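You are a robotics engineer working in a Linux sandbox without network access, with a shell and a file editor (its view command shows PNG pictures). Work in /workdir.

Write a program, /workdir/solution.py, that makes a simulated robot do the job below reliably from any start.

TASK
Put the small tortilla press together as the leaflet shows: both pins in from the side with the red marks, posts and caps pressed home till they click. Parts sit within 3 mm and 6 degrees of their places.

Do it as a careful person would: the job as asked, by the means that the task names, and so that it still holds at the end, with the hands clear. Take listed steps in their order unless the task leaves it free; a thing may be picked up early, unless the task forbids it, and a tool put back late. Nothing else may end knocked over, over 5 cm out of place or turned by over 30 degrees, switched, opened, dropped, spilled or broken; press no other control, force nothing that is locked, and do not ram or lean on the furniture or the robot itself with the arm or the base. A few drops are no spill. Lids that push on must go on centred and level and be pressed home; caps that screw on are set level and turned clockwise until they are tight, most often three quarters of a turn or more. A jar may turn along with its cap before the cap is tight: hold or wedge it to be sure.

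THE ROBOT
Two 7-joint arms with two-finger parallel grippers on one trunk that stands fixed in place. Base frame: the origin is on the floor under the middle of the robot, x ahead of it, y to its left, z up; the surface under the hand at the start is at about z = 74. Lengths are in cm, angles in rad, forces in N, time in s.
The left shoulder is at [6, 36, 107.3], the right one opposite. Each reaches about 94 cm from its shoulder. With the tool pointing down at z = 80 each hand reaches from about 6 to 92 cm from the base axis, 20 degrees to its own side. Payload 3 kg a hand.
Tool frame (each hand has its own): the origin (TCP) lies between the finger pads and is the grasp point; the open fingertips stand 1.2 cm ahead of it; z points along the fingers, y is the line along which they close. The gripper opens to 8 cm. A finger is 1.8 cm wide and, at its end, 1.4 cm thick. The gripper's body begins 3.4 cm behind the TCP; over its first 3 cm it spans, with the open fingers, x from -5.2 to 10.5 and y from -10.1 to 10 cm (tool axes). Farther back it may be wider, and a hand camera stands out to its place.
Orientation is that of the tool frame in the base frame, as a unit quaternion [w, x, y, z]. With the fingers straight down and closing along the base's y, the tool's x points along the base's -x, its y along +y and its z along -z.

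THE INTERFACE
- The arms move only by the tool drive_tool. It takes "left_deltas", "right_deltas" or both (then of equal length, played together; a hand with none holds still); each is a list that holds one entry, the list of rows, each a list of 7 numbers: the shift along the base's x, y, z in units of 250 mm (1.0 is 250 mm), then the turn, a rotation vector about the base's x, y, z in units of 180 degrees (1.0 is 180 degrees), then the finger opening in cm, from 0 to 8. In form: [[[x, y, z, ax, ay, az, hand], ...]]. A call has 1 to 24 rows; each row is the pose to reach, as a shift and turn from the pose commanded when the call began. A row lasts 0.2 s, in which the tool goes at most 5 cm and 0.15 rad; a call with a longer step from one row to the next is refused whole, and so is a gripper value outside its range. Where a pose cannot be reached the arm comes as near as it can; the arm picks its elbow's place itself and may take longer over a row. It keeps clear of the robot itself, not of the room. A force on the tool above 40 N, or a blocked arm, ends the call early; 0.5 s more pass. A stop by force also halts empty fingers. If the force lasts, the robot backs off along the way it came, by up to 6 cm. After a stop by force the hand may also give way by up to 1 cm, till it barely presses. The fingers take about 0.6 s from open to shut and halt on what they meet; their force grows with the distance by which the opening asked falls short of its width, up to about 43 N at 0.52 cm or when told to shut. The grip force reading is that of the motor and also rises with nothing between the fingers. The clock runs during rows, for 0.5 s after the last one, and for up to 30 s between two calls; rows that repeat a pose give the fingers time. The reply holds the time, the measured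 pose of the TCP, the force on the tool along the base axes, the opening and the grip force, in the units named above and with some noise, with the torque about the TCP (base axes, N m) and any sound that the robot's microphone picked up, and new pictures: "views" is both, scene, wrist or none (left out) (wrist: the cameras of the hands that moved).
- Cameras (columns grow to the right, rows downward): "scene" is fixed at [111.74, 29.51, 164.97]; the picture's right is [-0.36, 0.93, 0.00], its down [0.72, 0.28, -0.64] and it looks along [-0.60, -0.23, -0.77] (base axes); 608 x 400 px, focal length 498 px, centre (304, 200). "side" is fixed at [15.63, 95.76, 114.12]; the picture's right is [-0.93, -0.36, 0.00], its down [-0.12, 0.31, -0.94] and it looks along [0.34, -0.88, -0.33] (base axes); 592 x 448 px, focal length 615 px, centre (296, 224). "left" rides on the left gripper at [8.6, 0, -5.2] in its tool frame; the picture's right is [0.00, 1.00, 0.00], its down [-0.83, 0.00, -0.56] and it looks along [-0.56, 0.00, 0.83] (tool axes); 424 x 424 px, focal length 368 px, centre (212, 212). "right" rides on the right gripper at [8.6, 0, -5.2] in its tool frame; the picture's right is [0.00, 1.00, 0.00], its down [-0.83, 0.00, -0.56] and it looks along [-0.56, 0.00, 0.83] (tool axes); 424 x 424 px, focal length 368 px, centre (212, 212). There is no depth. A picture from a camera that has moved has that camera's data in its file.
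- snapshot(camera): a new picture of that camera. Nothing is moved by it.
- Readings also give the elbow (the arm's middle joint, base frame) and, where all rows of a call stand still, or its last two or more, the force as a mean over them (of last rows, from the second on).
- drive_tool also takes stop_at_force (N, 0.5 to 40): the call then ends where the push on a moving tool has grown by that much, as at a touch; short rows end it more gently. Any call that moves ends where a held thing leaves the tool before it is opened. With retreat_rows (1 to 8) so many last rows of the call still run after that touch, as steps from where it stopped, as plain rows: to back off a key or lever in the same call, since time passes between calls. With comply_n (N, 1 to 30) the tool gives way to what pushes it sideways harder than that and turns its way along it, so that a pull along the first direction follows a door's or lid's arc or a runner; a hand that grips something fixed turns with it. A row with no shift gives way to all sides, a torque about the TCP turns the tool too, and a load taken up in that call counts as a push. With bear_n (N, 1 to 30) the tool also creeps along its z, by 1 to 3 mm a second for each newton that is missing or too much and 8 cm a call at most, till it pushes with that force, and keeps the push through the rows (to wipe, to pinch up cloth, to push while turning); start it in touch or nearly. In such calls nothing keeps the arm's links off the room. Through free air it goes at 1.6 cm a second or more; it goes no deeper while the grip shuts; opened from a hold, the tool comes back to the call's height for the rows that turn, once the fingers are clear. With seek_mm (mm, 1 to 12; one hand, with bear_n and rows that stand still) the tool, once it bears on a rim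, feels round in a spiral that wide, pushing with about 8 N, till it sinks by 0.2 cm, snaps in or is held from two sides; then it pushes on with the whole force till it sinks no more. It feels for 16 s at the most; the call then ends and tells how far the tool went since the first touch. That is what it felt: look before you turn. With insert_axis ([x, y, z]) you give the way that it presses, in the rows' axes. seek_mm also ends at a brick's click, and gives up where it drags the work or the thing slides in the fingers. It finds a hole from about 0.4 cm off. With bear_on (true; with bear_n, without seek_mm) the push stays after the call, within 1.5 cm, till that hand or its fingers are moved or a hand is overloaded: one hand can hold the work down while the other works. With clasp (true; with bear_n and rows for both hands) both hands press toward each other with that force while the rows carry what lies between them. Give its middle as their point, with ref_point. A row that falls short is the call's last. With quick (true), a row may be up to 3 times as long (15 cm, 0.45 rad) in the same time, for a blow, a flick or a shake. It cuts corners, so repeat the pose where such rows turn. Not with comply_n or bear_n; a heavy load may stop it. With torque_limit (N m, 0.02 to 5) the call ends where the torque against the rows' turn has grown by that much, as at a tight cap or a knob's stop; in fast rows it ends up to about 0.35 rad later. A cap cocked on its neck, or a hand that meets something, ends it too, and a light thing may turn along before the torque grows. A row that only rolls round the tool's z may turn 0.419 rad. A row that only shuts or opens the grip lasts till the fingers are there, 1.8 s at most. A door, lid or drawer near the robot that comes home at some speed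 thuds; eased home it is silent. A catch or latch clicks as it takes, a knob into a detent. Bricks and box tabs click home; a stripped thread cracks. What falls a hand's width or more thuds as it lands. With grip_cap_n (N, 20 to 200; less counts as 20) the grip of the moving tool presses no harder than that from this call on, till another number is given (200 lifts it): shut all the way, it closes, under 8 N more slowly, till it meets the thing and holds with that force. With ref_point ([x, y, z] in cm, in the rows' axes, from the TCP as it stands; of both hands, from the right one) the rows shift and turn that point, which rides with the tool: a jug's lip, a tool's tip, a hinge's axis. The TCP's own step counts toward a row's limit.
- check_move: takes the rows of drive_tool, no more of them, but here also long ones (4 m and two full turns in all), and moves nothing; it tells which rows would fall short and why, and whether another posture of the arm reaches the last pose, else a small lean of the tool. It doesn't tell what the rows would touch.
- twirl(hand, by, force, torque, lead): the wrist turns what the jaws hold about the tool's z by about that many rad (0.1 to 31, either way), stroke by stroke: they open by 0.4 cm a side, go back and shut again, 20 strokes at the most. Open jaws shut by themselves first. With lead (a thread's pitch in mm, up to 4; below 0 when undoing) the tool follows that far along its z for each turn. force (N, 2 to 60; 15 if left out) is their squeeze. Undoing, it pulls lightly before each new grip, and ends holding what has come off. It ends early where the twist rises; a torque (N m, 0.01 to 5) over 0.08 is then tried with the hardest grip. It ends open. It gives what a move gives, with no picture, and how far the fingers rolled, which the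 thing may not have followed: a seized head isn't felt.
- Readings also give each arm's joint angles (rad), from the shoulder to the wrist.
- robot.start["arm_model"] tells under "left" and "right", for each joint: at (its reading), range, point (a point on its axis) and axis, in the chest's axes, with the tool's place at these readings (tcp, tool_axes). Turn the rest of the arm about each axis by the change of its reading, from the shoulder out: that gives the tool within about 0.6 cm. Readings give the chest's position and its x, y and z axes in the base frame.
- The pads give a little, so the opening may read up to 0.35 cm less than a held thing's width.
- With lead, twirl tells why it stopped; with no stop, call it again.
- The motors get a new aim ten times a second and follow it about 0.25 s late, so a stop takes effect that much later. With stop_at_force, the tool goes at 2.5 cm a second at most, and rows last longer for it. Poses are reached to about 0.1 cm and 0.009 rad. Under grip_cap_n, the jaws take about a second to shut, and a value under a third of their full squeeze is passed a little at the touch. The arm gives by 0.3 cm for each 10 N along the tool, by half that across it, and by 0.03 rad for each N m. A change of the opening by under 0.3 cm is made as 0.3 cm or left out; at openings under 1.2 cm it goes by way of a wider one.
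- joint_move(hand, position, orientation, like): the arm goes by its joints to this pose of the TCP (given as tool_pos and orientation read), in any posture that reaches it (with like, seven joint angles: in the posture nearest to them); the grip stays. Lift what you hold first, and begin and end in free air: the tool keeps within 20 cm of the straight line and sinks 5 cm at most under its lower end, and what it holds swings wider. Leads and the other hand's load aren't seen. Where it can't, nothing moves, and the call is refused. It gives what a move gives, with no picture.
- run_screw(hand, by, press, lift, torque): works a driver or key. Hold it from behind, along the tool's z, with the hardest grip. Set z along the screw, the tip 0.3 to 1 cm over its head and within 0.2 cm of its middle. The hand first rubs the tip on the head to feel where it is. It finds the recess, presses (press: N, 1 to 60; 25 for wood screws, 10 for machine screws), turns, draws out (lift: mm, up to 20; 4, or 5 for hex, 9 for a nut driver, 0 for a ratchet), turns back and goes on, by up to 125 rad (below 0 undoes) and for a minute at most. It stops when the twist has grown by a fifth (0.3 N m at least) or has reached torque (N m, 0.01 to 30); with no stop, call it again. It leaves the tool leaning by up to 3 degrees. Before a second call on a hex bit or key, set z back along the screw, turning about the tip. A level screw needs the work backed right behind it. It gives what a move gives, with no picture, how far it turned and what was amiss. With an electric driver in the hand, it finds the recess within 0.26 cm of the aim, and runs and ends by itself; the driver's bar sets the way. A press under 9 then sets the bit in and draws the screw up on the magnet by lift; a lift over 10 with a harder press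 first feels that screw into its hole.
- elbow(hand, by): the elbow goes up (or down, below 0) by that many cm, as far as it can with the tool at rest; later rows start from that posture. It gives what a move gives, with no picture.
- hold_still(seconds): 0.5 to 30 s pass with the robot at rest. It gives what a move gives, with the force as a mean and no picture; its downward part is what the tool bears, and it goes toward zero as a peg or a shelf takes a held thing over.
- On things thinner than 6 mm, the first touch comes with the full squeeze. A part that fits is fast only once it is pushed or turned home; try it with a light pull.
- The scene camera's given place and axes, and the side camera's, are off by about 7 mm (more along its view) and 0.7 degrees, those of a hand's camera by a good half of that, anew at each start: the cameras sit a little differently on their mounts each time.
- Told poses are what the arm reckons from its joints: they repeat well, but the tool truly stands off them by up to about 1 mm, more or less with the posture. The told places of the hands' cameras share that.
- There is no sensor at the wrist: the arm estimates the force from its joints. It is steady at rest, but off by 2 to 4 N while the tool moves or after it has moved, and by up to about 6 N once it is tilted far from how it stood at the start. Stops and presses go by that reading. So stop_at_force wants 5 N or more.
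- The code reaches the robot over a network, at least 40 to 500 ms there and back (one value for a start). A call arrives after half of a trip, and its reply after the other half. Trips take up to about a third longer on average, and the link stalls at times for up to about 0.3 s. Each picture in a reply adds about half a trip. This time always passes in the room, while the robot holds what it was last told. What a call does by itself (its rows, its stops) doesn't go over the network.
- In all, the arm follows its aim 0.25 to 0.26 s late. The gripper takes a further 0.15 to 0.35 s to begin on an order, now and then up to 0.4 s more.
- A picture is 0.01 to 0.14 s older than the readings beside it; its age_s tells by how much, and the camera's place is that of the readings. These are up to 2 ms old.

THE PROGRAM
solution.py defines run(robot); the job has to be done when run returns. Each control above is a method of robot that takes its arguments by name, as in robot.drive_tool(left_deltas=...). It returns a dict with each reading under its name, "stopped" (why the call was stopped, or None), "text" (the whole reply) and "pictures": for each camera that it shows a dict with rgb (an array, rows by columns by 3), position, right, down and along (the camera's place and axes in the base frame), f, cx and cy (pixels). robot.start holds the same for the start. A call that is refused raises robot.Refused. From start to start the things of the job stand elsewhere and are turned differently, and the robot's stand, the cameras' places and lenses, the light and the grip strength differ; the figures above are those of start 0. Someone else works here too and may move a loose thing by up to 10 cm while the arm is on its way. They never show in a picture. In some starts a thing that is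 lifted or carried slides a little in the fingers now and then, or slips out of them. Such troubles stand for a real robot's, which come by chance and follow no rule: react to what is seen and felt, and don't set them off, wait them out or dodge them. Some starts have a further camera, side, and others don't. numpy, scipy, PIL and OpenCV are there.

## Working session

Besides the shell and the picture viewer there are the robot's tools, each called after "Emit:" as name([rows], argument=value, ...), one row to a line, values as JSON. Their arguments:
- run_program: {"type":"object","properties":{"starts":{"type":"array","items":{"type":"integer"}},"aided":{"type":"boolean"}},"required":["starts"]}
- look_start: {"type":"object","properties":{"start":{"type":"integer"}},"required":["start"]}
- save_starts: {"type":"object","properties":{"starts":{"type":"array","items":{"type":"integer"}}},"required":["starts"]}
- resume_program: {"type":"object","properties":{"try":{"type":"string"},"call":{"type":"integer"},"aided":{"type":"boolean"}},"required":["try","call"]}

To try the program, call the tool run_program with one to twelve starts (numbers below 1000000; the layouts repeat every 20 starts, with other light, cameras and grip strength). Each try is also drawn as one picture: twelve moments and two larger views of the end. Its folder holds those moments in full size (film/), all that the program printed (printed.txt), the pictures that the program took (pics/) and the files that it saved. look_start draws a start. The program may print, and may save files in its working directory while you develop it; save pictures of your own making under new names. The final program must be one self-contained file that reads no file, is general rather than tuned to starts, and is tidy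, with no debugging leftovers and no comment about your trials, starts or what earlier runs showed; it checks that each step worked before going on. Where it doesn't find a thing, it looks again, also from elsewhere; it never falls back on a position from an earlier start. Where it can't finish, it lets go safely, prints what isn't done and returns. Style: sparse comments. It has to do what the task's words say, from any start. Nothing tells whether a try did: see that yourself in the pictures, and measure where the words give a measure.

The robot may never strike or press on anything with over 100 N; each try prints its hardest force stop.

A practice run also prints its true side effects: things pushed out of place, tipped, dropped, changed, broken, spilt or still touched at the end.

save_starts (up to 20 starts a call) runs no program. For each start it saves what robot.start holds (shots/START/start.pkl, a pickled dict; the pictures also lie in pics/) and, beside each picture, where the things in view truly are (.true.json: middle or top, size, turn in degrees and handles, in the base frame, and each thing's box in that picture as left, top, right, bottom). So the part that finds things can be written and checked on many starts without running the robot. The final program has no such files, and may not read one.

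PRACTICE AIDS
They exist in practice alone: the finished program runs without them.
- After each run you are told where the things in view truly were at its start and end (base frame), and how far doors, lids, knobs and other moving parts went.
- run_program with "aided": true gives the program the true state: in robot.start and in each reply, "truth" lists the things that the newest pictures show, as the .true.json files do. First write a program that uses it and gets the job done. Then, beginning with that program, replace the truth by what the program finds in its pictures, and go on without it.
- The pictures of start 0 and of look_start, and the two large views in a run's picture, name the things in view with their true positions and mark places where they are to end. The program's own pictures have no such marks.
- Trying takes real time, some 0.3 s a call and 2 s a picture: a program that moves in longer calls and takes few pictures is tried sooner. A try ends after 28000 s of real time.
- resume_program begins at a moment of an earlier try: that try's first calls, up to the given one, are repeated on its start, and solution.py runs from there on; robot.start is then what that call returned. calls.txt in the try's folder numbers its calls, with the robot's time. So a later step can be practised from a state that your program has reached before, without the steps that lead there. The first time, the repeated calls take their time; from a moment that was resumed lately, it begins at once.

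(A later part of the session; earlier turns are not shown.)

Emit:
run_program(starts=[0], aided=true)

```text
start 0: the program ran to its end; ended at 148 s after 71 calls; force stops 3, the hardest at 51 N; side effects: none; picture: runs/005_start0/film.png
truly, at the start (base frame, cm): press base middle [56.8, 6.2, 77.7], turned -88.0 degrees; press lid middle [59.5, 43.2, 76.9], turned 111.0 degrees; press lever middle [64.7, -28.3, 76.8], turned 171.0 degrees; long hinge pin middle [57.9, -22.3, 76.2], turned 179.0 degrees; short lever pin middle [50.9, -23.9, 76.2], turned 179.0 degrees; press post middle [45.5, 18.1, 79.2], turned -91.0 degrees; press post middle [45.1, -9.9, 79.2], turned -91.0 degrees; pin cap middle [58.7, 22.9, 76.4], turned -1.0 degrees; pin cap middle [51.7, 23.0, 76.4], turned -1.0 degrees; grey work board middle [56.3, 3.9, 75.1], turned -91.0 degrees; tortilla press leaflet middle [87.0, 6.0, 87.3], turned -92.0 degrees
truly, at the end (base frame, cm): press base middle [56.9, 6.2, 77.7], turned -88.0 degrees; press lid middle [59.1, 6.2, 79.7], turned -88.0 degrees; press lever middle [64.7, -28.3, 76.8], turned 171.0 degrees; long hinge pin middle [57.9, -22.3, 76.2], turned 179.0 degrees; short lever pin middle [50.9, -23.9, 76.2], turned 179.0 degrees; press post middle [47.8, 8.0, 80.3], turned -89.0 degrees; press post middle [47.9, 3.8, 80.3], turned -88.0 degrees; pin cap middle [58.7, 22.9, 76.4], turned -1.0 degrees; pin cap middle [51.7, 23.0, 76.4], turned -1.0 degrees; grey work board middle [56.3, 3.9, 75.1], turned -91.0 degrees; tortilla press leaflet middle [87.0, 6.0, 87.3], turned -92.0 degrees
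e hardest at 40 N']
[41] grip: right at [45.15 -9.89 82.51] F [-0.5  0.   0.5] w 1.71 gf 43.3 stop=None ['stops so far: 1, the hardest at 40 N']
held 0.7874972440332967 [ 0.02 -0.01  7.27] [-0.01  0.04  7.08] [-0.08 -1.88  0.04]
base 0.42107499421110484 [57.64  6.19 75.31]
  off [-0.03  0.03  0.09] [ 0.11 -0.03 -0.21]
  off [-0.03  0.01 -0.08] [-0.34  0.31  0.25]
  off [0.06 0.04 0.02] [ 0.01 -0.25  0.13]
[47] down: right at [48.16  3.8  83.74] F [-0.7  0.7  2.4] w 1.71 gf 43.2 stop=stopped in row 9 (right hand): the force on the tool changed by as much as was asked; the commanded pose now lies on the row's line, as far along as the tool got ['stops so far: 1, the hardest at 40 N']
post at [ 2.11 -9.76  1.36]
[48] bear 12: right at [48.17  3.81 83.7 ] F [-3.3 -0.4 11.9] w 1.71 gf 42.7 stop=None ['stops so far: 1, the hardest at 40 N']
post at [ 2.09 -9.77  1.32]
[49] bear 20: right at [48.03  3.83 83.62] F [-7.  -2.9 21.5] w 1.71 gf 43.3 stop=None ['heard: snap', 'stops so far: 1, the hardest at 40 N']
post at [ 2.06 -9.82  1.24]
[50] bear 30: right at [48.04  3.84 83.62] F [-7.2 -3.5 27.3] w 1.71 gf 43.0 stop=None ['stops so far: 1, the hardest at 40 N']
post at [ 2.04 -9.81  1.24]
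[51] after: right at [48.04  3.84 83.61] F [-7.8 -4.2 28.1] w 1.71 gf 43.2 stop=None ['stops so far: 1, the hardest at 40 N']
[52] open: right at [47.98  3.81 83.61] F [-0.8  0.6  0.6] w 2.49 gf 0.0 stop=None ['stops so far: 1, the hardest at 40 N']
seated 0.7403262300194021 [  2.11 -10.1    1.35] [-0.92  0.07  0.02]
lid 0.8476053289638629 [60.97 43.79 75.17]
[61] grip: left at [60.43 43.55 78.42] F [-0.9  2.   1.3] w 2.99 gf 42.8 stop=None ['stops so far: 2, the hardest at 40 N']
[64] hover: left at [58.12  6.1  84.29] F [ 0.4  1.5 -3.6] w 2.99 gf 42.8 stop=None ['stops so far: 2, the hardest at 40 N']
held 0.5981093607657509 [-0.58  0.04  3.25] [-0.59  0.01  3.19] [ 0.01  0.14 -0.2 ]
[65] watch: right at [58.41 -6.45 98.68] F [0.3 0.3 0.2] w 2.49 gf 0.1 stop=None ['stops so far: 2, the hardest at 40 N']
watch 0.8200528153353687 0.27973587481931056 [ 0.02 -0.1   5.83] [ 0.25  0.31 -0.28] own [ 0.07 -0.13  5.83]
[67] lid down: left at [58.15  6.18 81.27] F [-0.3  1.  -2.3] w 2.99 gf 43.3 stop=stopped in row 9 (left hand): the force on the tool changed by as much as was asked; the commanded pose now lies on the row's line, as far along as the tool got ['stops so far: 2, the hardest at 40 N']
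lid placed 0.7708250115972155 0.371718079265742 [-0.12  0.06  2.4 ] [ 0.26 -0.46  0.51]
```

```bash
cd /workdir; cat $(ls -d runs/*|tail -1)/printed.txt
```

```text
right 0.8801373214591721 [57.67  6.19 75.32]
left 0.8395051065515455 [57.63  6.18 75.27]
[11] above disc: left at [57.62  6.18 81.08] F [ 0.5  0.4 -0.1] w 2.99 gf 0.1 stop=None []
[12] touch: left at [57.6   6.19 79.23] F [0.9 1.2 0.6] w 2.99 gf 0.1 stop=stopped in row 4 (left hand): the force on the tool passed its limit at 40 N (the readings are from after the stop); the commanded pose is now the measured one ['stops so far: 1, the hardest at 40 N']
tip [ 0.03  0.01 -1.18]
[13] rest: left at [57.61  6.18 79.24] F [ 1.   0.7 -0.1] w 2.99 gf 0.1 stop=None ['stops so far: 1, the hardest at 40 N']
[15] up: left at [57.58  6.2  79.34] F [ 0.6  1.  -0.4] w 2.99 gf 0.0 stop=None ['stops so far: 1, the hardest at 40 N']
[17] up: left at [57.6   6.19 79.43] F [-0.4  1.  -0.3] w 2.99 gf 0.0 stop=None ['stops so far: 1, the hardest at 40 N']
[19] up: left at [57.59  6.18 79.54] F [-0.6  1.  -0.3] w 2.99 gf 0.2 stop=None ['stops so far: 1, the hardest at 40 N']
post 0.8484687396071959 [45.48 18.06 75.23]
[23] at post: left at [45.48 18.06 82.53] F [0.4 0.7 0. ] w 4.49 gf 0.1 stop=None ['stops so far: 1, the hardest at 40 N']
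[24] grip: left at [45.48 18.07 82.58] F [0.  0.5 0.4] w 1.68 gf 43.4 stop=None ['stops so far: 1, the hardest at 40 N']
held 0.7048049306085432 [-0.01  0.    7.35] [-0.1  -0.05  7.3 ] [ 0.64 -1.12 -0.14]
base 0.5882272578854504 [57.64  6.18 75.23]
  off [-0.05 -0.03 -0.03] [-0.03 -0.1   0.33]
  off [ 0.02  0.11 -0.03] [-0.27  0.24 -0.24]
  off [-0.01 -0.02  0.05] [ 0.54  0.02 -0.13]
[30] down: left at [47.87  7.9  83.78] F [-0.3  1.   0.5] w 1.68 gf 43.4 stop=stopped in row 9 (left hand): the force on the tool changed by as much as was asked; the commanded pose now lies on the row's line, as far along as the tool got ['stops so far: 1, the hardest at 40 N']
post at [-2.07 -9.77  1.25]
[31] bear 12: left at [47.81  7.98 83.65] F [-4.7  4.6 13.9] w 1.68 gf 42.8 stop=None ['heard: snap', 'stops so far: 1, the hardest at 40 N']
post at [-2.13 -9.77  1.12]
[32] bear 20: left at [47.81  7.98 83.65] F [-6.5  5.3 20. ] w 1.68 gf 43.0 stop=None ['stops so far: 1, the hardest at 40 N']
post at [-2.13 -9.77  1.12]
[33] bear 30: left at [47.82  7.97 83.64] F [-9.7  8.  30.1] w 1.68 gf 42.8 stop=None ['stops so far: 1, the hardest at 40 N']
post at [-2.1  -9.76  1.11]
[34] after: left at [47.83  7.97 83.64] F [-9.   7.6 29.3] w 1.68 gf 43.1 stop=None ['stops so far: 1, the hardest at 40 N']
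[35] open: left at [47.76  8.02 83.64] F [ 0.1  1.6 -0.5] w 2.49 gf 0.0 stop=None ['stops so far: 1, the hardest at 40 N']
seated 0.5858015452748654 [ -2.15 -10.14   1.33] [-1.32  0.44  0.  ]
post 0.822752715777403 [45.13 -9.95 75.24]
[40] at post: right at [45.17 -9.88 82.54] F [0.3 1.8 1.1] w 4.49 gf 0.0 stop=None ['stops so far: 1, the hardest at 40 N']
[41] grip: right at [45.15 -9.89 82.51] F [-0.5  0.   0.5] w 1.71 gf 43.3 stop=None ['stops so far: 1, the hardest at 40 N']
held 0.7874972440332967 [ 0.02 -0.01  7.27] [-0.01  0.04  7.08] [-0.08 -1.88  0.04]
base 0.42107499421110484 [57.64  6.19 75.31]
  off [-0.03  0.03  0.09] [ 0.11 -0.03 -0.21]
  off [-0.03  0.01 -0.08] [-0.34  0.31  0.25]
  off [0.06 0.04 0.02] [ 0.01 -0.25  0.13]
[47] down: right at [48.16  3.8  83.74] F [-0.7  0.7  2.4] w 1.71 gf 43.2 stop=stopped in row 9 (right hand): the force on the tool changed by as much as was asked; the commanded pose now lies on the row's line, as far along as the tool got ['stops so far: 1, the hardest at 40 N']
post at [ 2.11 -9.76  1.36]
[48] bear 12: right at [48.17  3.81 83.7 ] F [-3.3 -0.4 11.9] w 1.71 gf 42.7 stop=None ['stops so far: 1, the hardest at 40 N']
post at [ 2.09 -9.77  1.32]
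[49] bear 20: right at [48.03  3.83 83.62] F [-7.  -2.9 21.5] w 1.71 gf 43.3 stop=None ['heard: snap', 'stops so far: 1, the hardest at 40 N']
post at [ 2.06 -9.82  1.24]
[50] bear 30: right at [48.04  3.84 83.62] F [-7.2 -3.5 27.3] w 1.71 gf 43.0 stop=None ['stops so far: 1, the hardest at 40 N']
post at [ 2.04 -9.81  1.24]
[51] after: right at [48.04  3.84 83.61] F [-7.8 -4.2 28.1] w 1.71 gf 43.2 stop=None ['stops so far: 1, the hardest at 40 N']
[52] open: right at [47.98  3.81 83.61] F [-0.8  0.6  0.6] w 2.49 gf 0.0 stop=None ['stops so far: 1, the hardest at 40 N']
seated 0.7403262300194021 [  2.11 -10.1    1.35] [-0.92  0.07  0.02]
lid 0.8476053289638629 [60.97 43.79 75.17]
[61] grip: left at [60.43 43.55 78.42] F [-0.9  2.   1.3] w 2.99 gf 42.8 stop=None ['stops so far: 2, the hardest at 40 N']
[64] hover: left at [58.12  6.1  84.29] F [ 0.4  1.5 -3.6] w 2.99 gf 42.8 stop=None ['stops so far: 2, the hardest at 40 N']
held 0.5981093607657509 [-0.58  0.04  3.25] [-0.59  0.01  3.19] [ 0.01  0.14 -0.2 ]
[65] watch: right at [58.41 -6.45 98.68] F [0.3 0.3 0.2] w 2.49 gf 0.1 stop=None ['stops so far: 2, the hardest at 40 N']
watch 0.8200528153353687 0.27973587481931056 [ 0.02 -0.1   5.83] [ 0.25  0.31 -0.28] own [ 0.07 -0.13  5.83]
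[67] lid down: left at [58.15  6.18 81.27] F [-0.3  1.  -2.3] w 2.99 gf 43.3 stop=stopped in row 9 (left hand): the force on the tool changed by as much as was asked; the commanded pose now lies on the row's line, as far along as the tool got ['stops so far: 2, the hardest at 40 N']
lid placed 0.7708250115972155 0.371718079265742 [-0.12  0.06  2.4 ] [ 0.26 -0.46  0.51]
```

```bash
cd /workdir && ls && ls src tmp runs && cat src/a_shapes.py
```

```text
ba1.py
ba2.py
ba3.py
ba4.py
dev_exp.py
devlib.py
exp1.py
exp2.py
exp3.py
exp4.py
explib.py
geo.py
pics
runs
shots
show.py
solution.py
src
start0
tmp
runs:
002_start0
003_start0
004_start0
004_start1
004_start10
004_start13
004_start2
004_start3
004_start5
004_start7
005_start0

src:
a_shapes.py
b_vision.py
c_motion.py

tmp:
X1.pkl
X2.pkl
X3.pkl
a.png
b.png
c.png
col.py
leaf.png
m0.png
m12.png
m18.png
m6.png
t1.py
tab.py
"""Puts the tortilla press together with two arms and their hand cameras. Lengths are in cm."""
import itertools

import cv2
import numpy as np
from scipy.spatial.transform import Rotation

inv = np.linalg.inv
norm = np.linalg.norm


# ---------------------------------------------------------------- frames

def shift(x=0.0, y=0.0, z=0.0):
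    T = np.eye(4)
    T[:3, 3] = x, y, z
    return T


def twist(v):
    T = shift(*v[:3])
    T[:3, :3] = Rotation.from_rotvec(v[3:]).as_matrix()
    return T


def turn(axis, degrees):
    return twist(np.eye(6)[3 + 'xyz'.index(axis)] * np.radians(degrees))


def place(T, points):
    return np.asarray(points, float) @ T[:3, :3].T + T[:3, 3]


def moved(T, position):
    T = T.copy()
    T[:3, 3] = position
    return T


def rotvec(T):
    return Rotation.from_matrix(T[:3, :3]).as_rotvec()


def angle(A, B):
    return np.degrees(norm(rotvec(inv(A) @ B)))


def gap(A, B):
    return norm(A[:3, 3] - B[:3, 3])


def heading(v):
    return np.degrees(np.arctan2(v[1], v[0]))


def wrap(degrees):
    return (degrees + 180) % 360 - 180


# ---------------------------------------------------------------- shapes
# An edge sample is a row: the point, the edge's direction, and a step out of the solid.

def line(a, b, out=(0, 0, 0.02), step=0.3):
    a, b = np.array(a, float), np.array(b, float)
    n = max(2, round(norm(b - a) / step) - 1)
    points = a + (b - a) * np.arange(1, n + 1)[:, None] / (n + 1)
    return np.hstack([points, np.tile((b - a) / norm(b - a), (n, 1)), np.tile(out, (n, 1))])


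def ring(centre, axis, radius, side=1, count=20):
    n, u, v = np.roll(np.eye(3), -axis, axis=0)
    a = np.arange(count)[:, None] * 2 * np.pi / count
    points = np.array(centre) + radius * (np.cos(a) * u + np.sin(a) * v)
    return np.hstack([points, np.cos(a) * v - np.sin(a) * u, np.tile(0.02 * side * n, (count, 1))])


def oblong(x0, x1, y0, y1, z, step=0.3):
    corners = [(x0, y0, z), (x1, y0, z), (x1, y1, z), (x0, y1, z)]
    return np.vstack([line(corners[k - 1], corners[k], step=step) for k in range(4)])


def box_edges(box, bevel, step):
    edges = []
    for along, i, j in ((0, 1, 2), (1, 2, 0), (2, 0, 1)):
        for si, sj in itertools.product((0, 1), repeat=2):
            out, a = np.zeros(3), np.zeros(3)
            out[[i, j]] = 2 * si - 1, 2 * sj - 1
            a[[i, j]] = box[si][i], box[sj][j]
            a -= bevel * out
            b = a.copy()
            a[along], b[along] = box[0][along], box[1][along]
            edges.append(line(a, b, out * (bevel + 0.01), step))
    return np.vstack(edges)


def ray_hits(points, eye, boxes):
    """Which of the points a box hides from the eye."""
    rays = eye - points
    rays[np.abs(rays) < 1e-9] = 1e-9
    hit = np.zeros(len(points), bool)
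    for low, high in boxes:
        a, b = (low - points) / rays, (high - points) / rays
        enter, leave = np.minimum(a, b).max(1), np.maximum(a, b).min(1)
        hit |= (leave > np.maximum(enter, 0)) & (enter < 1)
    return hit


class Shape:
    """Boxes (low, high), rods (axis, from, to, radius, bevel), drawn lines and colour spots."""

    def __init__(self, boxes=(), rods=(), marks=(), spots=None, bevel=0.03, step=0.3):
        self.boxes = [np.array(b, float) for b in boxes]
        self.rods, self.spots, self.step = rods, spots or {}, step
        self.fixed = np.vstack([np.zeros((0, 9)), *marks, *(box_edges(b, bevel, step) for b in self.boxes)])
        self.cores = self.boxes + [self.rod_box(rod, 0.68, 0.1) for rod in rods]
        self.bounds = self.boxes + [self.rod_box(rod, 1.0, 0.0) for rod in rods]

    @staticmethod
    def rod_box(rod, scale, inset):
        axis, start, end, radius, _ = rod
        box = np.array([[-radius * scale] * 3, [radius * scale] * 3])
        box[:, axis] = start + inset, end - inset
        return box

    def edges(self, eye):
        """The edge samples that an eye at this point of the shape's frame sees."""
        found = [self.fixed]
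        for axis, start, end, radius, bevel in self.rods:
            n = np.eye(3)[axis]
            across = eye - n * eye[axis]
            u = across / (norm(across) + 1e-9)
            c = min(1.0, radius / (norm(across) + 1e-9))
            for side in (-1, 1):
                r = c * u + side * np.sqrt(1 - c * c) * np.cross(n, u)
                found.append(line(n * start + radius * r, n * end + radius * r, 0.02 * r, self.step))
            for side, at in ((-1, start), (1, end)):
                rim = ring(n * at, axis, radius - bevel, side, max(8, int(7 * radius / self.step)))
                facing = ((eye - rim[:, :3]) * (rim[:, :3] - n * at)).sum(1) > 0
                found.append(rim[facing | (side * (eye[axis] - at) > 0)])
        found = np.vstack(found)
        return found[~ray_hits(found[:, :3] + found[:, 6:], eye, self.cores)]


def grid(xs, ys, z):
    return np.array([(x, y, z) for x in xs for y in ys], float)


def holes(faces, y, z):
    return [ring((x, y, z), 0, 0.39, side) for x, side in faces]


def pin_shape(tip):
    return Shape(rods=[(0, -0.8, 0.8, 0.89, 0.08), (0, 0.8, tip, 0.345, 0.17)], step=0.15,
                 spots={'grey': grid(np.linspace(-0.5, tip - 0.5, 12), [0], 0)})


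BOARD_Z = 75.2
HINGE = np.array([0.0, 9.0, 3.8])
SOCKET_X, SOCKET_Y, SOCKET_TOP, SOCKET_FLOOR = 2.12, -9.8, 2.7, 1.1
POST_HEIGHT, POST_HOLE = 8.05, 6.3
PIVOT = np.array([0.0, SOCKET_Y, SOCKET_FLOOR + POST_HOLE])
LONG_TIP, SHORT_TIP = 12.1, 8.1

# Every part's x axis runs along its pin. The base has its red marks at +x and its ears at +y.
BASE = Shape(
    boxes=[((-8, -7.5, 0), (8, 7.5, 2.7)), ((-4, -12, 0), (4, -7.5, 2.7)),
           ((-5, 7.45, 0), (-3, 10.4, 5)), ((3, 7.45, 0), (5, 10.4, 5))],
    marks=[ring((0, -0.2, 2.78), 2, 6.6, count=130), *holes([(-5, -1), (-3, 1), (3, -1), (5, 1)], *HINGE[1:]),
           *(oblong(x - 0.9, x + 0.9, SOCKET_Y - 1.5, SOCKET_Y + 1.5, SOCKET_TOP, 0.2) for x in (-SOCKET_X, SOCKET_X))],
    spots={'light': grid([-4, 0, 4], [-4, 0, 4], 2.7),
           'dark': np.vstack([grid([-6.8, 6.8], [-6.4, 6.2], 2.7), grid([0], [-11, -9], 2.7), grid([-4], [8, 9.5], 5)])})
POST = Shape(
    boxes=[((-0.85, -1.46, 0), (0.85, 1.46, POST_HEIGHT))], marks=holes([(-0.85, -1), (0.85, 1)], 0, POST_HOLE),
    spots={'dark': np.vstack([grid([-0.4, 0.4], [-0.9, 0.9], z) for z in (1, 4, 8)])}, bevel=0.01, step=0.2)
LID = Shape(
    boxes=[((-8, -7.1, 0), (8, 7.1, 1.95)), ((-2.9, 7.1, 0), (2.9, 10.17, 1.95)), ((-1.5, -3.43, 1.95), (1.5, 4.57, 3.48))],
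    marks=[*holes([(-2.9, -1), (2.9, 1)], 9.1, 1.0), oblong(-1.51, 1.51, -3.44, 4.58, 1.95)],
    spots={'light': np.vstack([grid([-6.5, -4, 4, 6.5], [-5.5, 0, 5.5], 2), grid([-2, 0, 2], [8, 9.5], 2)]),
           'dark': grid([-0.8, 0.8], [-2.5, 0.5, 3.5], 3.5)})
LEVER = Shape(
    boxes=[((-1.1, -1.2, -1.1), (1.1, 18.8, 1.1))], rods=[(1, 18.8, 24.8, 1.03, 0.45)],
    marks=holes([(-1.1, -1), (1.1, 1)], 0, 0), spots={'light': grid([-0.4, 0.4], np.linspace(-0.5, 24, 12), 1)})
LONG_PIN, SHORT_PIN = pin_shape(LONG_TIP), pin_shape(SHORT_TIP)
CAP = Shape(rods=[(0, -0.8, 0.8, 0.9, 0.06)], marks=[ring((0.8, 0, 0), 0, 0.37)], step=0.12,
            spots={'black': grid([-0.5, 0, 0.5], [-0.5, 0, 0.5], 0)})


def finger_shape(opening):
    """The crisp edges of the two pads, as a hand's own camera sees them."""
    marks = []
    for side in (-1, 1):
        y = side * (opening / 2 + np.array([0.2, 0.3, 0.8, 0.944, 1.4]))
        marks += [line((0.88, y[3], -0.59), (0.88, y[3], 0.98), step=0.08),
                  line((0.88, y[0], 0.98), (0.88, y[4], 0.98), step=0.08),
                  line((0.68, y[2], -0.59), (-0.79, y[2], -0.59), step=0.12),
                  line((-0.79, y[1], -0.59), (-0.79, y[2], -0.59), step=0.1)]
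    return Shape(marks=marks)


def finger_boxes(opening):
    half = opening / 2
    boxes = [((-0.9, half, -0.6), (0.9, half + 1.42, 1.05)), ((-1.0, half + 0.8, -1.5), (1.0, half + 2.1, -0.6)),
             ((-1.1, half + 1.2, -3.4), (1.1, half + 2.7, -1.5))]
    mirrored = [((low[0], -high[1], low[2]), (high[0], -low[1], high[2])) for low, high in boxes]
    return [np.array(b) for b in boxes + mirrored]
```

```bash
cd /workdir && cat src/b_vision.py src/c_motion.py
```

```text
# ---------------------------------------------------------------- pictures

CAMERA = shift(8.65, 0, -5.09) @ turn('y', -34.23) @ turn('z', 90)
OPPONENT = np.array([[0.33, 0.34, 0.33], [1, -1, 0], [0.4, 0.4, -0.8]], np.float32)


def ramp(value, zero, one):
    return np.clip((value - zero) / (one - zero), 0, 1)


def pick_pixels(image, uv, how=cv2.INTER_LINEAR):
    uv = uv.astype(np.float32)
    return cv2.remap(image, uv[..., 0], uv[..., 1], how, borderMode=cv2.BORDER_REPLICATE)


class View:
    """A hand camera's picture, with the pose of that hand and what may stand in the way."""

    def __init__(self, hand, reply, blockers=()):
        picture = reply['pictures'][hand.side]
        axes = np.array([picture[k] for k in ('right', 'down', 'along')], float).T
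        self.hand, self.rgb, self.opening = hand, picture['rgb'], reply[hand.side + '_grip_width']
        self.tool = shift(*reply[hand.side + '_tool_pos'])
        self.tool[:3, :3] = Rotation.from_matrix(axes @ CAMERA[:3, :3].T).as_matrix()
        self.focal, self.centre = picture['f'], np.array([picture['cx'], picture['cy']]) - 0.5
        self.blockers = [(hand, finger_boxes(self.opening), self.tool), *blockers]
        self.image = cv2.GaussianBlur(self.rgb.astype(np.float32), (0, 0), 0.6) @ OPPONENT.T
        self.slopes = np.gradient(self.image, axis=(1, 0))
        self.colours = self.colour_classes()

    @property
    def camera(self):
        return self.tool @ self.hand.mount

    def colour_classes(self):
        log = np.log(cv2.GaussianBlur(self.rgb.astype(np.float32), (0, 0), 1.0) + 8)
        r, g, b = log[:300].reshape(-1, 3).T
        neutral = (abs(r - b + 0.08) < 0.2) & (abs(2 * g - r - b) < 0.2) & (g > 4.1) & (g < 5.4)
        white = np.median(np.c_[r, g, b][neutral], 0) if neutral.sum() > 3000 else np.array([4.89, 4.92, 4.97])
        r, g, b = np.moveaxis(log - white.astype(np.float32), 2, 0)
        hue, grey = (r - g) / np.maximum(r - b, 0.1), ramp(abs(r - b), 0.25, 0.12)
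        return {'dark': ramp(r - g, 0.17, 0.28) * ramp(hue, 0.43, 0.5), 'grey': grey,
                'light': ramp(r - b, 0.15, 0.28) * ramp(r - g, 0.36, 0.27) * ramp(g, -0.35, -0.1),
                'black': grey * ramp(g, -0.1, -0.45)}

    def project(self, points):
        local = place(inv(self.camera), points)
        return local[..., :2] / np.maximum(local[..., 2:], 1e-3) * self.focal + self.centre

    def sees(self, points, subject=None, margin=4):
        uv = self.project(points)
        seen = ((uv > margin) & (uv < np.array(self.rgb.shape[1::-1]) - 1 - margin)).all(1)
        for owner, boxes, pose in self.blockers:
            if owner is not subject and seen.any():
                back = inv(pose)
                seen[seen] = ~ray_hits(place(back, points[seen]), place(back, self.camera[:3, 3]), boxes)
        return seen

    def measure(self, shape, pose, reach, subject=None):
        """For each edge sample in view: its point, how far the picture's edge lies from it (pixels),
        how strong that edge is, and how the pixel distance changes as the point moves."""
        camera = self.camera
        samples = shape.edges(place(inv(pose), camera[:3, 3]))
        samples = samples[self.sees(place(pose, samples[:, :3] + samples[:, 6:]), subject)]
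        points = place(pose, samples[:, :3])
        uv = self.project(points)
        tangent = self.project(points + 0.01 * samples[:, 3:6] @ pose[:3, :3].T) - uv
        keep = norm(tangent, axis=1) > 0.02
        if not keep.any():
            return np.zeros((0, 3)), np.zeros(0), np.zeros(0), np.zeros((0, 3))
        points, uv, tangent = points[keep], uv[keep], tangent[keep] / norm(tangent[keep], axis=1, keepdims=True)
        normal = tangent[:, ::-1] * [-1, 1]
        offsets = np.arange(-reach - 0.5, reach + 0.6, 0.5)
        path = uv[:, None] + normal[:, None] * offsets[:, None]
        gx, gy = (sum(pick_pixels(s, path + k * tangent[:, None], cv2.INTER_CUBIC) for k in (-1, 0, 1)) / 3
                  for s in self.slopes)
        across, along = (norm(gx * d[:, :1, None] + gy * d[:, 1:, None], axis=2) for d in (normal, tangent))
        peak = (across[:, 1:-1] >= across[:, :-2]) & (across[:, 1:-1] > across[:, 2:])
        strength = np.maximum(across - along, 0)[:, 1:-1] * peak
        best = (np.sqrt(strength) * np.exp(-0.5 * (offsets[1:-1] / reach) ** 2)).argmax(1)
        rows = np.arange(len(points))
        a, b, c = (across[rows, best + k] for k in range(3))
        miss = offsets[best + 1] + np.clip(0.25 * (a - c) / np.minimum(a - 2 * b + c, -1e-6), -0.25, 0.25)
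        depth = place(inv(camera), points)[:, 2:]
        slope = np.c_[normal * self.focal, -((uv - self.centre) * normal).sum(1)] / depth
        return points, miss, ramp(strength[rows, best], 1.0, 8.0), slope @ camera[:3, :3].T


def twist_slopes(points, slopes, frame):
    return np.hstack([slopes @ frame[:3, :3], np.cross(points - frame[:3, 3], slopes) @ frame[:3, :3]])


def robust_step(J, miss, weight, reach, spread, so_far):
    stiffness = 1 / np.maximum(spread, 1e-6) ** 2
    step = np.zeros(J.shape[1])
    for scale in (1.0, 0.6, 0.4, 0.3, 0.25, 0.25):
        w = weight / (1 + ((J @ step - miss) / (scale * reach)) ** 2) ** 1.5 * min(1, 2 / reach)
        step = np.linalg.solve(J.T @ (J * w[:, None]) + np.diag(stiffness), J.T @ (w * miss) - stiffness * so_far)
    return step


def spread(x, y, z, rx, ry, rz):
    return np.r_[x, y, z, np.radians([rx, ry, rz])]


def support(miss, weight):
    return float(np.mean(weight * np.exp(-0.5 * (miss / 0.8) ** 2))) if len(miss) >= 12 else 0.0


def fit(shape, pose, views, freedom, reaches=(6, 4, 3, 2, 2), subject=None, carriers=None, pivot=None):
    """Moves the pose till the shape's edges lie on those of the views; returns it and how well they do.
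    With carriers, the pose counts from these frames, one a view. Freedom is in the axes of the pivot."""
    carriers = carriers or [np.eye(4)] * len(views)
    pivot = shift(*pose[:3, 3]) if pivot is None else pivot
    first, total = pose, np.zeros(6)
    for k, reach in enumerate((*reaches, 2)):
        found = [v.measure(shape, c @ pose, reach, subject) for v, c in zip(views, carriers)]
        miss, weight = (np.concatenate([f[i] for f in found]) for i in (1, 2))
        if len(miss) < 12 or k == len(reaches):
            return pose, support(miss, weight)
        here = pivot @ shift(*total[:3])
        J = np.vstack([twist_slopes(f[0], f[3], c @ here) for f, c in zip(found, carriers)])
        total += robust_step(J, miss, weight, reach, freedom, total)
        pose = pivot @ twist(total) @ inv(pivot) @ first


def calibrate(hand, views, base):
    """Finds how the camera sits on the hand, from the fingers and the base. Returns the base's pose and the fit."""
    freedom = np.r_[spread(0.5, 0.5, 0.5, 0.5, 0.5, 0.5), spread(3, 3, 0.3, 0.05, 0.05, 10), [0.03] * 3 * len(views)]
    total, first = np.zeros(len(freedom)), base
    for reach, finger_reach in ((14, 0), (10, 0), (7, 0), (5, 14), (4, 8), (3, 5), (2, 3), (2, 2)):
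        rows, misses, weights = [], [], []
        for k, view in enumerate(views):
            own = slice(12 + 3 * k, 15 + 3 * k)
            targets = [(BASE, shift(*total[own]) @ base, reach, None)]
            if finger_reach:
                targets.append((finger_shape(view.opening), view.tool, finger_reach, hand))
            for shape, pose, width, subject in targets:
                points, miss, weight, slopes = view.measure(shape, pose, width, subject)
                J = np.zeros((len(miss), len(total)))
                J[:, :6] = -twist_slopes(points, slopes, view.camera)
                if shape is BASE:
                    J[:, 6:12], J[:, own] = twist_slopes(points, slopes, shift(*base[:3, 3])), slopes
                rows.append(J)
                misses.append(miss)
                weights.append(weight)
        miss, weight = np.concatenate(misses), np.concatenate(weights)
        total += robust_step(np.vstack(rows), miss, weight, max(reach, finger_reach / 2), freedom, total)
        hand.mount = CAMERA @ twist(total[:6])
        base = shift(*first[:3, 3]) @ twist(total[6:12]) @ moved(first, 0)
    return base, support(miss, weight)


def colour_match(shape, pose, views, subject=None):
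    shares = []
    for name, spots in shape.spots.items():
        points = place(pose, spots)
        values = [pick_pixels(v.colours[name], v.project(points)[None])[0][v.sees(points, subject)] for v in views]
        values = np.concatenate(values)
        shares += [values.mean()] if len(values) else []
    return float(np.mean(shares)) if shares else 0.0


class Plan:
    """The views laid flat on level planes over a part of the table, for searching it."""
    CELL, BINS = 0.2, 12

    def __init__(self, views, low, high, subject=None):
        self.views, self.subject, self.planes = views, subject, {}
        self.xs, self.ys = (np.arange(low[k], high[k], self.CELL) for k in range(2))

    def plane(self, height):
        if height not in self.planes:
            x, y = np.meshgrid(self.xs, self.ys, indexing='ij')
            points = np.dstack([x, y, np.full_like(x, height)])
            count, layers = np.zeros(x.shape, np.float32), {}
            for view in self.views:
                coarse = points[::4, ::4]
                seen = view.sees(coarse.reshape(-1, 3), self.subject, 8).reshape(coarse.shape[:2])
                seen = np.kron(seen, np.ones((4, 4), np.float32))[:len(x), :x.shape[1]]
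                uv = view.project(points)
                blur = max(0.3, 0.4 * self.CELL * view.focal / norm(view.camera[2, 3] - height))
                gx, gy = np.gradient(pick_pixels(cv2.GaussianBlur(view.image, (0, 0), blur), uv), axis=(0, 1))
                c, s = (gy * gy - gx * gx).sum(2), -2 * (gx * gy).sum(2)
                size = np.hypot(c, s) + 1e-6
                gain = ramp(np.sqrt(size), 2, 10) / size
                new = {k: gain * np.maximum(c * np.cos(a) + s * np.sin(a), 0) ** 2 / size
                       for k, a in enumerate(np.arange(self.BINS) * 2 * np.pi / self.BINS)}
                new.update({name: pick_pixels(image, uv) for name, image in view.colours.items()})
                for key, layer in new.items():
                    layers[key] = layers.get(key, 0) + seen * layer.astype(np.float32)
                count += seen
            self.planes[height] = {key: cv2.GaussianBlur(layer / np.maximum(count, 1), (0, 0), 0.7)
                                   for key, layer in layers.items()}
        return self.planes[height]

    def search(self, shape, rest, count):
        """The likeliest poses of a shape that rests like this, turned any way about the vertical."""
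        samples = shape.edges(place(inv(rest), [0, 0, 1000]))
        points, directions = place(rest, samples[:, :3]), samples[:, 3:6] @ rest[:3, :3].T
        chosen = np.flatnonzero((abs(directions[:, 2]) < 0.5) & (points[:, 2] > BOARD_Z + 0.5))
        chosen = chosen[np.linspace(0, len(chosen) - 1, min(len(chosen), 70)).astype(int)]
        probes = [(points[k], heading(directions[k]), 1 / len(chosen)) for k in chosen]
        probes += [(point, name, 0.5 / len(spots) / len(shape.spots))
                   for name, spots in shape.spots.items() for point in place(rest, spots)]
        middle = np.mean([p[0] for p in probes], 0) * [1, 1, 0]
        radius = max(norm((p[0] - middle)[:2]) for p in probes)
        pad = int(radius / self.CELL) + 2
        nx, ny = len(self.xs) - 2 * pad, len(self.ys) - 2 * pad
        peaks = []
        for yaw in np.arange(0, 360, min(10.0, np.degrees(0.5 / radius))):
            spin, score = turn('z', yaw) @ shift(*-middle), np.zeros((nx, ny), np.float32)
            for point, kind, share in probes:
                key = kind if isinstance(kind, str) else round((kind + yaw) * self.BINS / 180) % self.BINS
                i, j = np.round(place(spin, point)[:2] / self.CELL).astype(int) + pad
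                layer = self.plane(BOARD_Z + 0.45 * round((point[2] - BOARD_Z) / 0.45))[key]
                score += np.float32(share) * layer[i:i + nx, j:j + ny]
            for _ in range(3):
                i, j = np.unravel_index(score.argmax(), score.shape)
                at = shift(self.xs[i + pad], self.ys[j + pad], 0)
                peaks.append((score[i, j], yaw, at, at @ spin @ rest))
                score[max(0, i - 8):i + 9, max(0, j - 8):j + 9] = 0
        best = []
        for peak in sorted(peaks, key=lambda p: -p[0]):
            if len(best) < count and all(gap(peak[2], b[2]) > 1.5 or abs(wrap(peak[1] - b[1])) > 60 for b in best):
                best.append(peak)
        return [(peak[3], float(peak[0])) for peak in best]


# ---------------------------------------------------------------- arms

DOWN = turn('y', 180)
HAND_BOXES = [np.array(b, float) for b in (
    ((-2.4, -10.2, -10), (2.4, 10.2, -3.4)), ((-5.3, -1.8, -8.8), (-2.4, 1.8, -4.6)),
    ((6.4, -1.8, -8.2), (10.6, 1.8, -3.8)), ((2.4, -0.8, -10), (6.4, 0.8, -6)),
    ((-6, -8, -17), (6, 8, -10)), ((-5.5, -5.5, -30), (5.5, 5.5, -17)))]


def lean_and_yaw(T):
    """Splits a tool's attitude into its lean from straight down and its turn about the vertical."""
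    axis = np.cross([0, 0, -1], T[:3, 2])
    lean = axis / (norm(axis) + 1e-12) * np.arctan2(norm(axis), -T[2, 2])
    return lean, heading(-Rotation.from_rotvec(-lean).apply(T[:3, 0]))


def aimed(point, yaw, lean, distance):
    """The tool pose whose camera looks at the point from this far."""
    T = turn('z', yaw) @ turn('y', -lean) @ DOWN
    camera = T @ CAMERA
    return moved(T, point - camera[:3, 2] * distance - camera[:3, 3])


class Hand:
    def __init__(self, robot, side, log):
        self.robot, self.side, self.log = robot, side, log
        self.sign = 1 if side == 'left' else -1
        self.shoulder = np.array(robot.start['chest position']) + robot.start['arm_model'][side]['point'][0]
        self.mount, self.asked, self.part = CAMERA, self.opening, None

    def read(self, name):
        return np.array(self.log[-1][f'{self.side}_{name}'], float)

    @property
    def pose(self):
        T = shift(*self.read('tool_pos'))
        T[:3, :3] = Rotation.from_quat(np.roll(self.read('orientation'), -1)).as_matrix()
        return T

    @property
    def opening(self):
        return float(self.read('grip_width'))

    def wrist(self, T):
        return place(T, [0, 0, -20.7]) - self.shoulder

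    def yaw_in_range(self, T, joint7=-45.0):
        """The yaw, counted in the full turn that lies nearest to this angle of the last joint."""
        middle = heading(self.wrist(T)) + self.sign * joint7
        return middle + wrap(lean_and_yaw(T)[1] - middle)

    def strain(self, T):
        """0 for an easy pose, 1 at about the arm's limits."""
        roll = abs(self.yaw_in_range(T) - heading(self.wrist(T)) + 45 * self.sign)
        reach = norm(self.wrist(T))
        return max(0, (roll - 110) / 52, (reach - 68) / 11, (38 - reach) / 9)

    def path(self, goals, step, swing=0.135):
        """Poses from here through the goals, turning the way that the wrist can."""
        T = self.pose
        state = np.r_[T[:3, 3], lean_and_yaw(T)[0], np.radians(self.yaw_in_range(T, np.degrees(self.read('joint angles')[6])))]
        poses = []
        for goal in goals:
            change = np.r_[goal[:3, 3], lean_and_yaw(goal)[0], np.radians(self.yaw_in_range(goal))] - state
            n = int(max(norm(change[:3]) / step, (norm(change[3:6]) + abs(change[6])) / swing)) + 1
            for k in range(1, n + 1):
                s = state + change * k / n
                poses.append(twist(s[:6]) @ turn('z', np.degrees(s[6])) @ DOWN)
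            state = state + change
        return poses

    def rows(self, poses, start):
        return [[[*map(float, (T[:3, 3] - start[:3, 3]) / 25), *map(float, rotvec(T @ inv(start)) / np.pi), self.asked]
                 for T in poses]]

    def drive(self, poses, start, **options):
        reply = self.robot.drive_tool(**{self.side + '_deltas': self.rows(poses, start)}, **options)
        self.log.append(reply)
        return reply

    def can_reach(self, *goals):
        poses = self.path(goals, 100, 1.2)
        if len(poses) > 24:
            return False
        try:
            reply = self.robot.check_move(**{self.side + '_deltas': self.rows(poses, self.pose)})
        except self.robot.Refused:
            return False
        return 'fall short' not in reply['text']

    def move(self, *goals, step=4.0, picture=False, **options):
        """Drives through the goals; tells whether the hand got there."""
        start, poses = self.pose, self.path(goals, step)
        while poses:
            now, poses = poses[:20], poses[20:]
            if not poses and picture:
                now, options = now + now[-1:], {**options, 'views': 'wrist'}
            if self.drive(now, start, **options)['stopped'] or gap(self.pose, now[-1]) > 1.5:
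                return False
            start = now[-1]
        return gap(self.pose, goals[-1]) < 0.5 and angle(self.pose, goals[-1]) < 2.5

    def slide(self, by, step=1.0, **options):
        """A straight move from the pose last asked for."""
        start = self.pose
        return self.move(shift(*by) @ start, step=step, **options)

    def stay(self, rows=2, **options):
        return self.drive([self.pose] * rows, self.pose, **options)

    def grip(self, opening, **options):
        self.asked = float(opening)
        return self.stay(3, **options)
```

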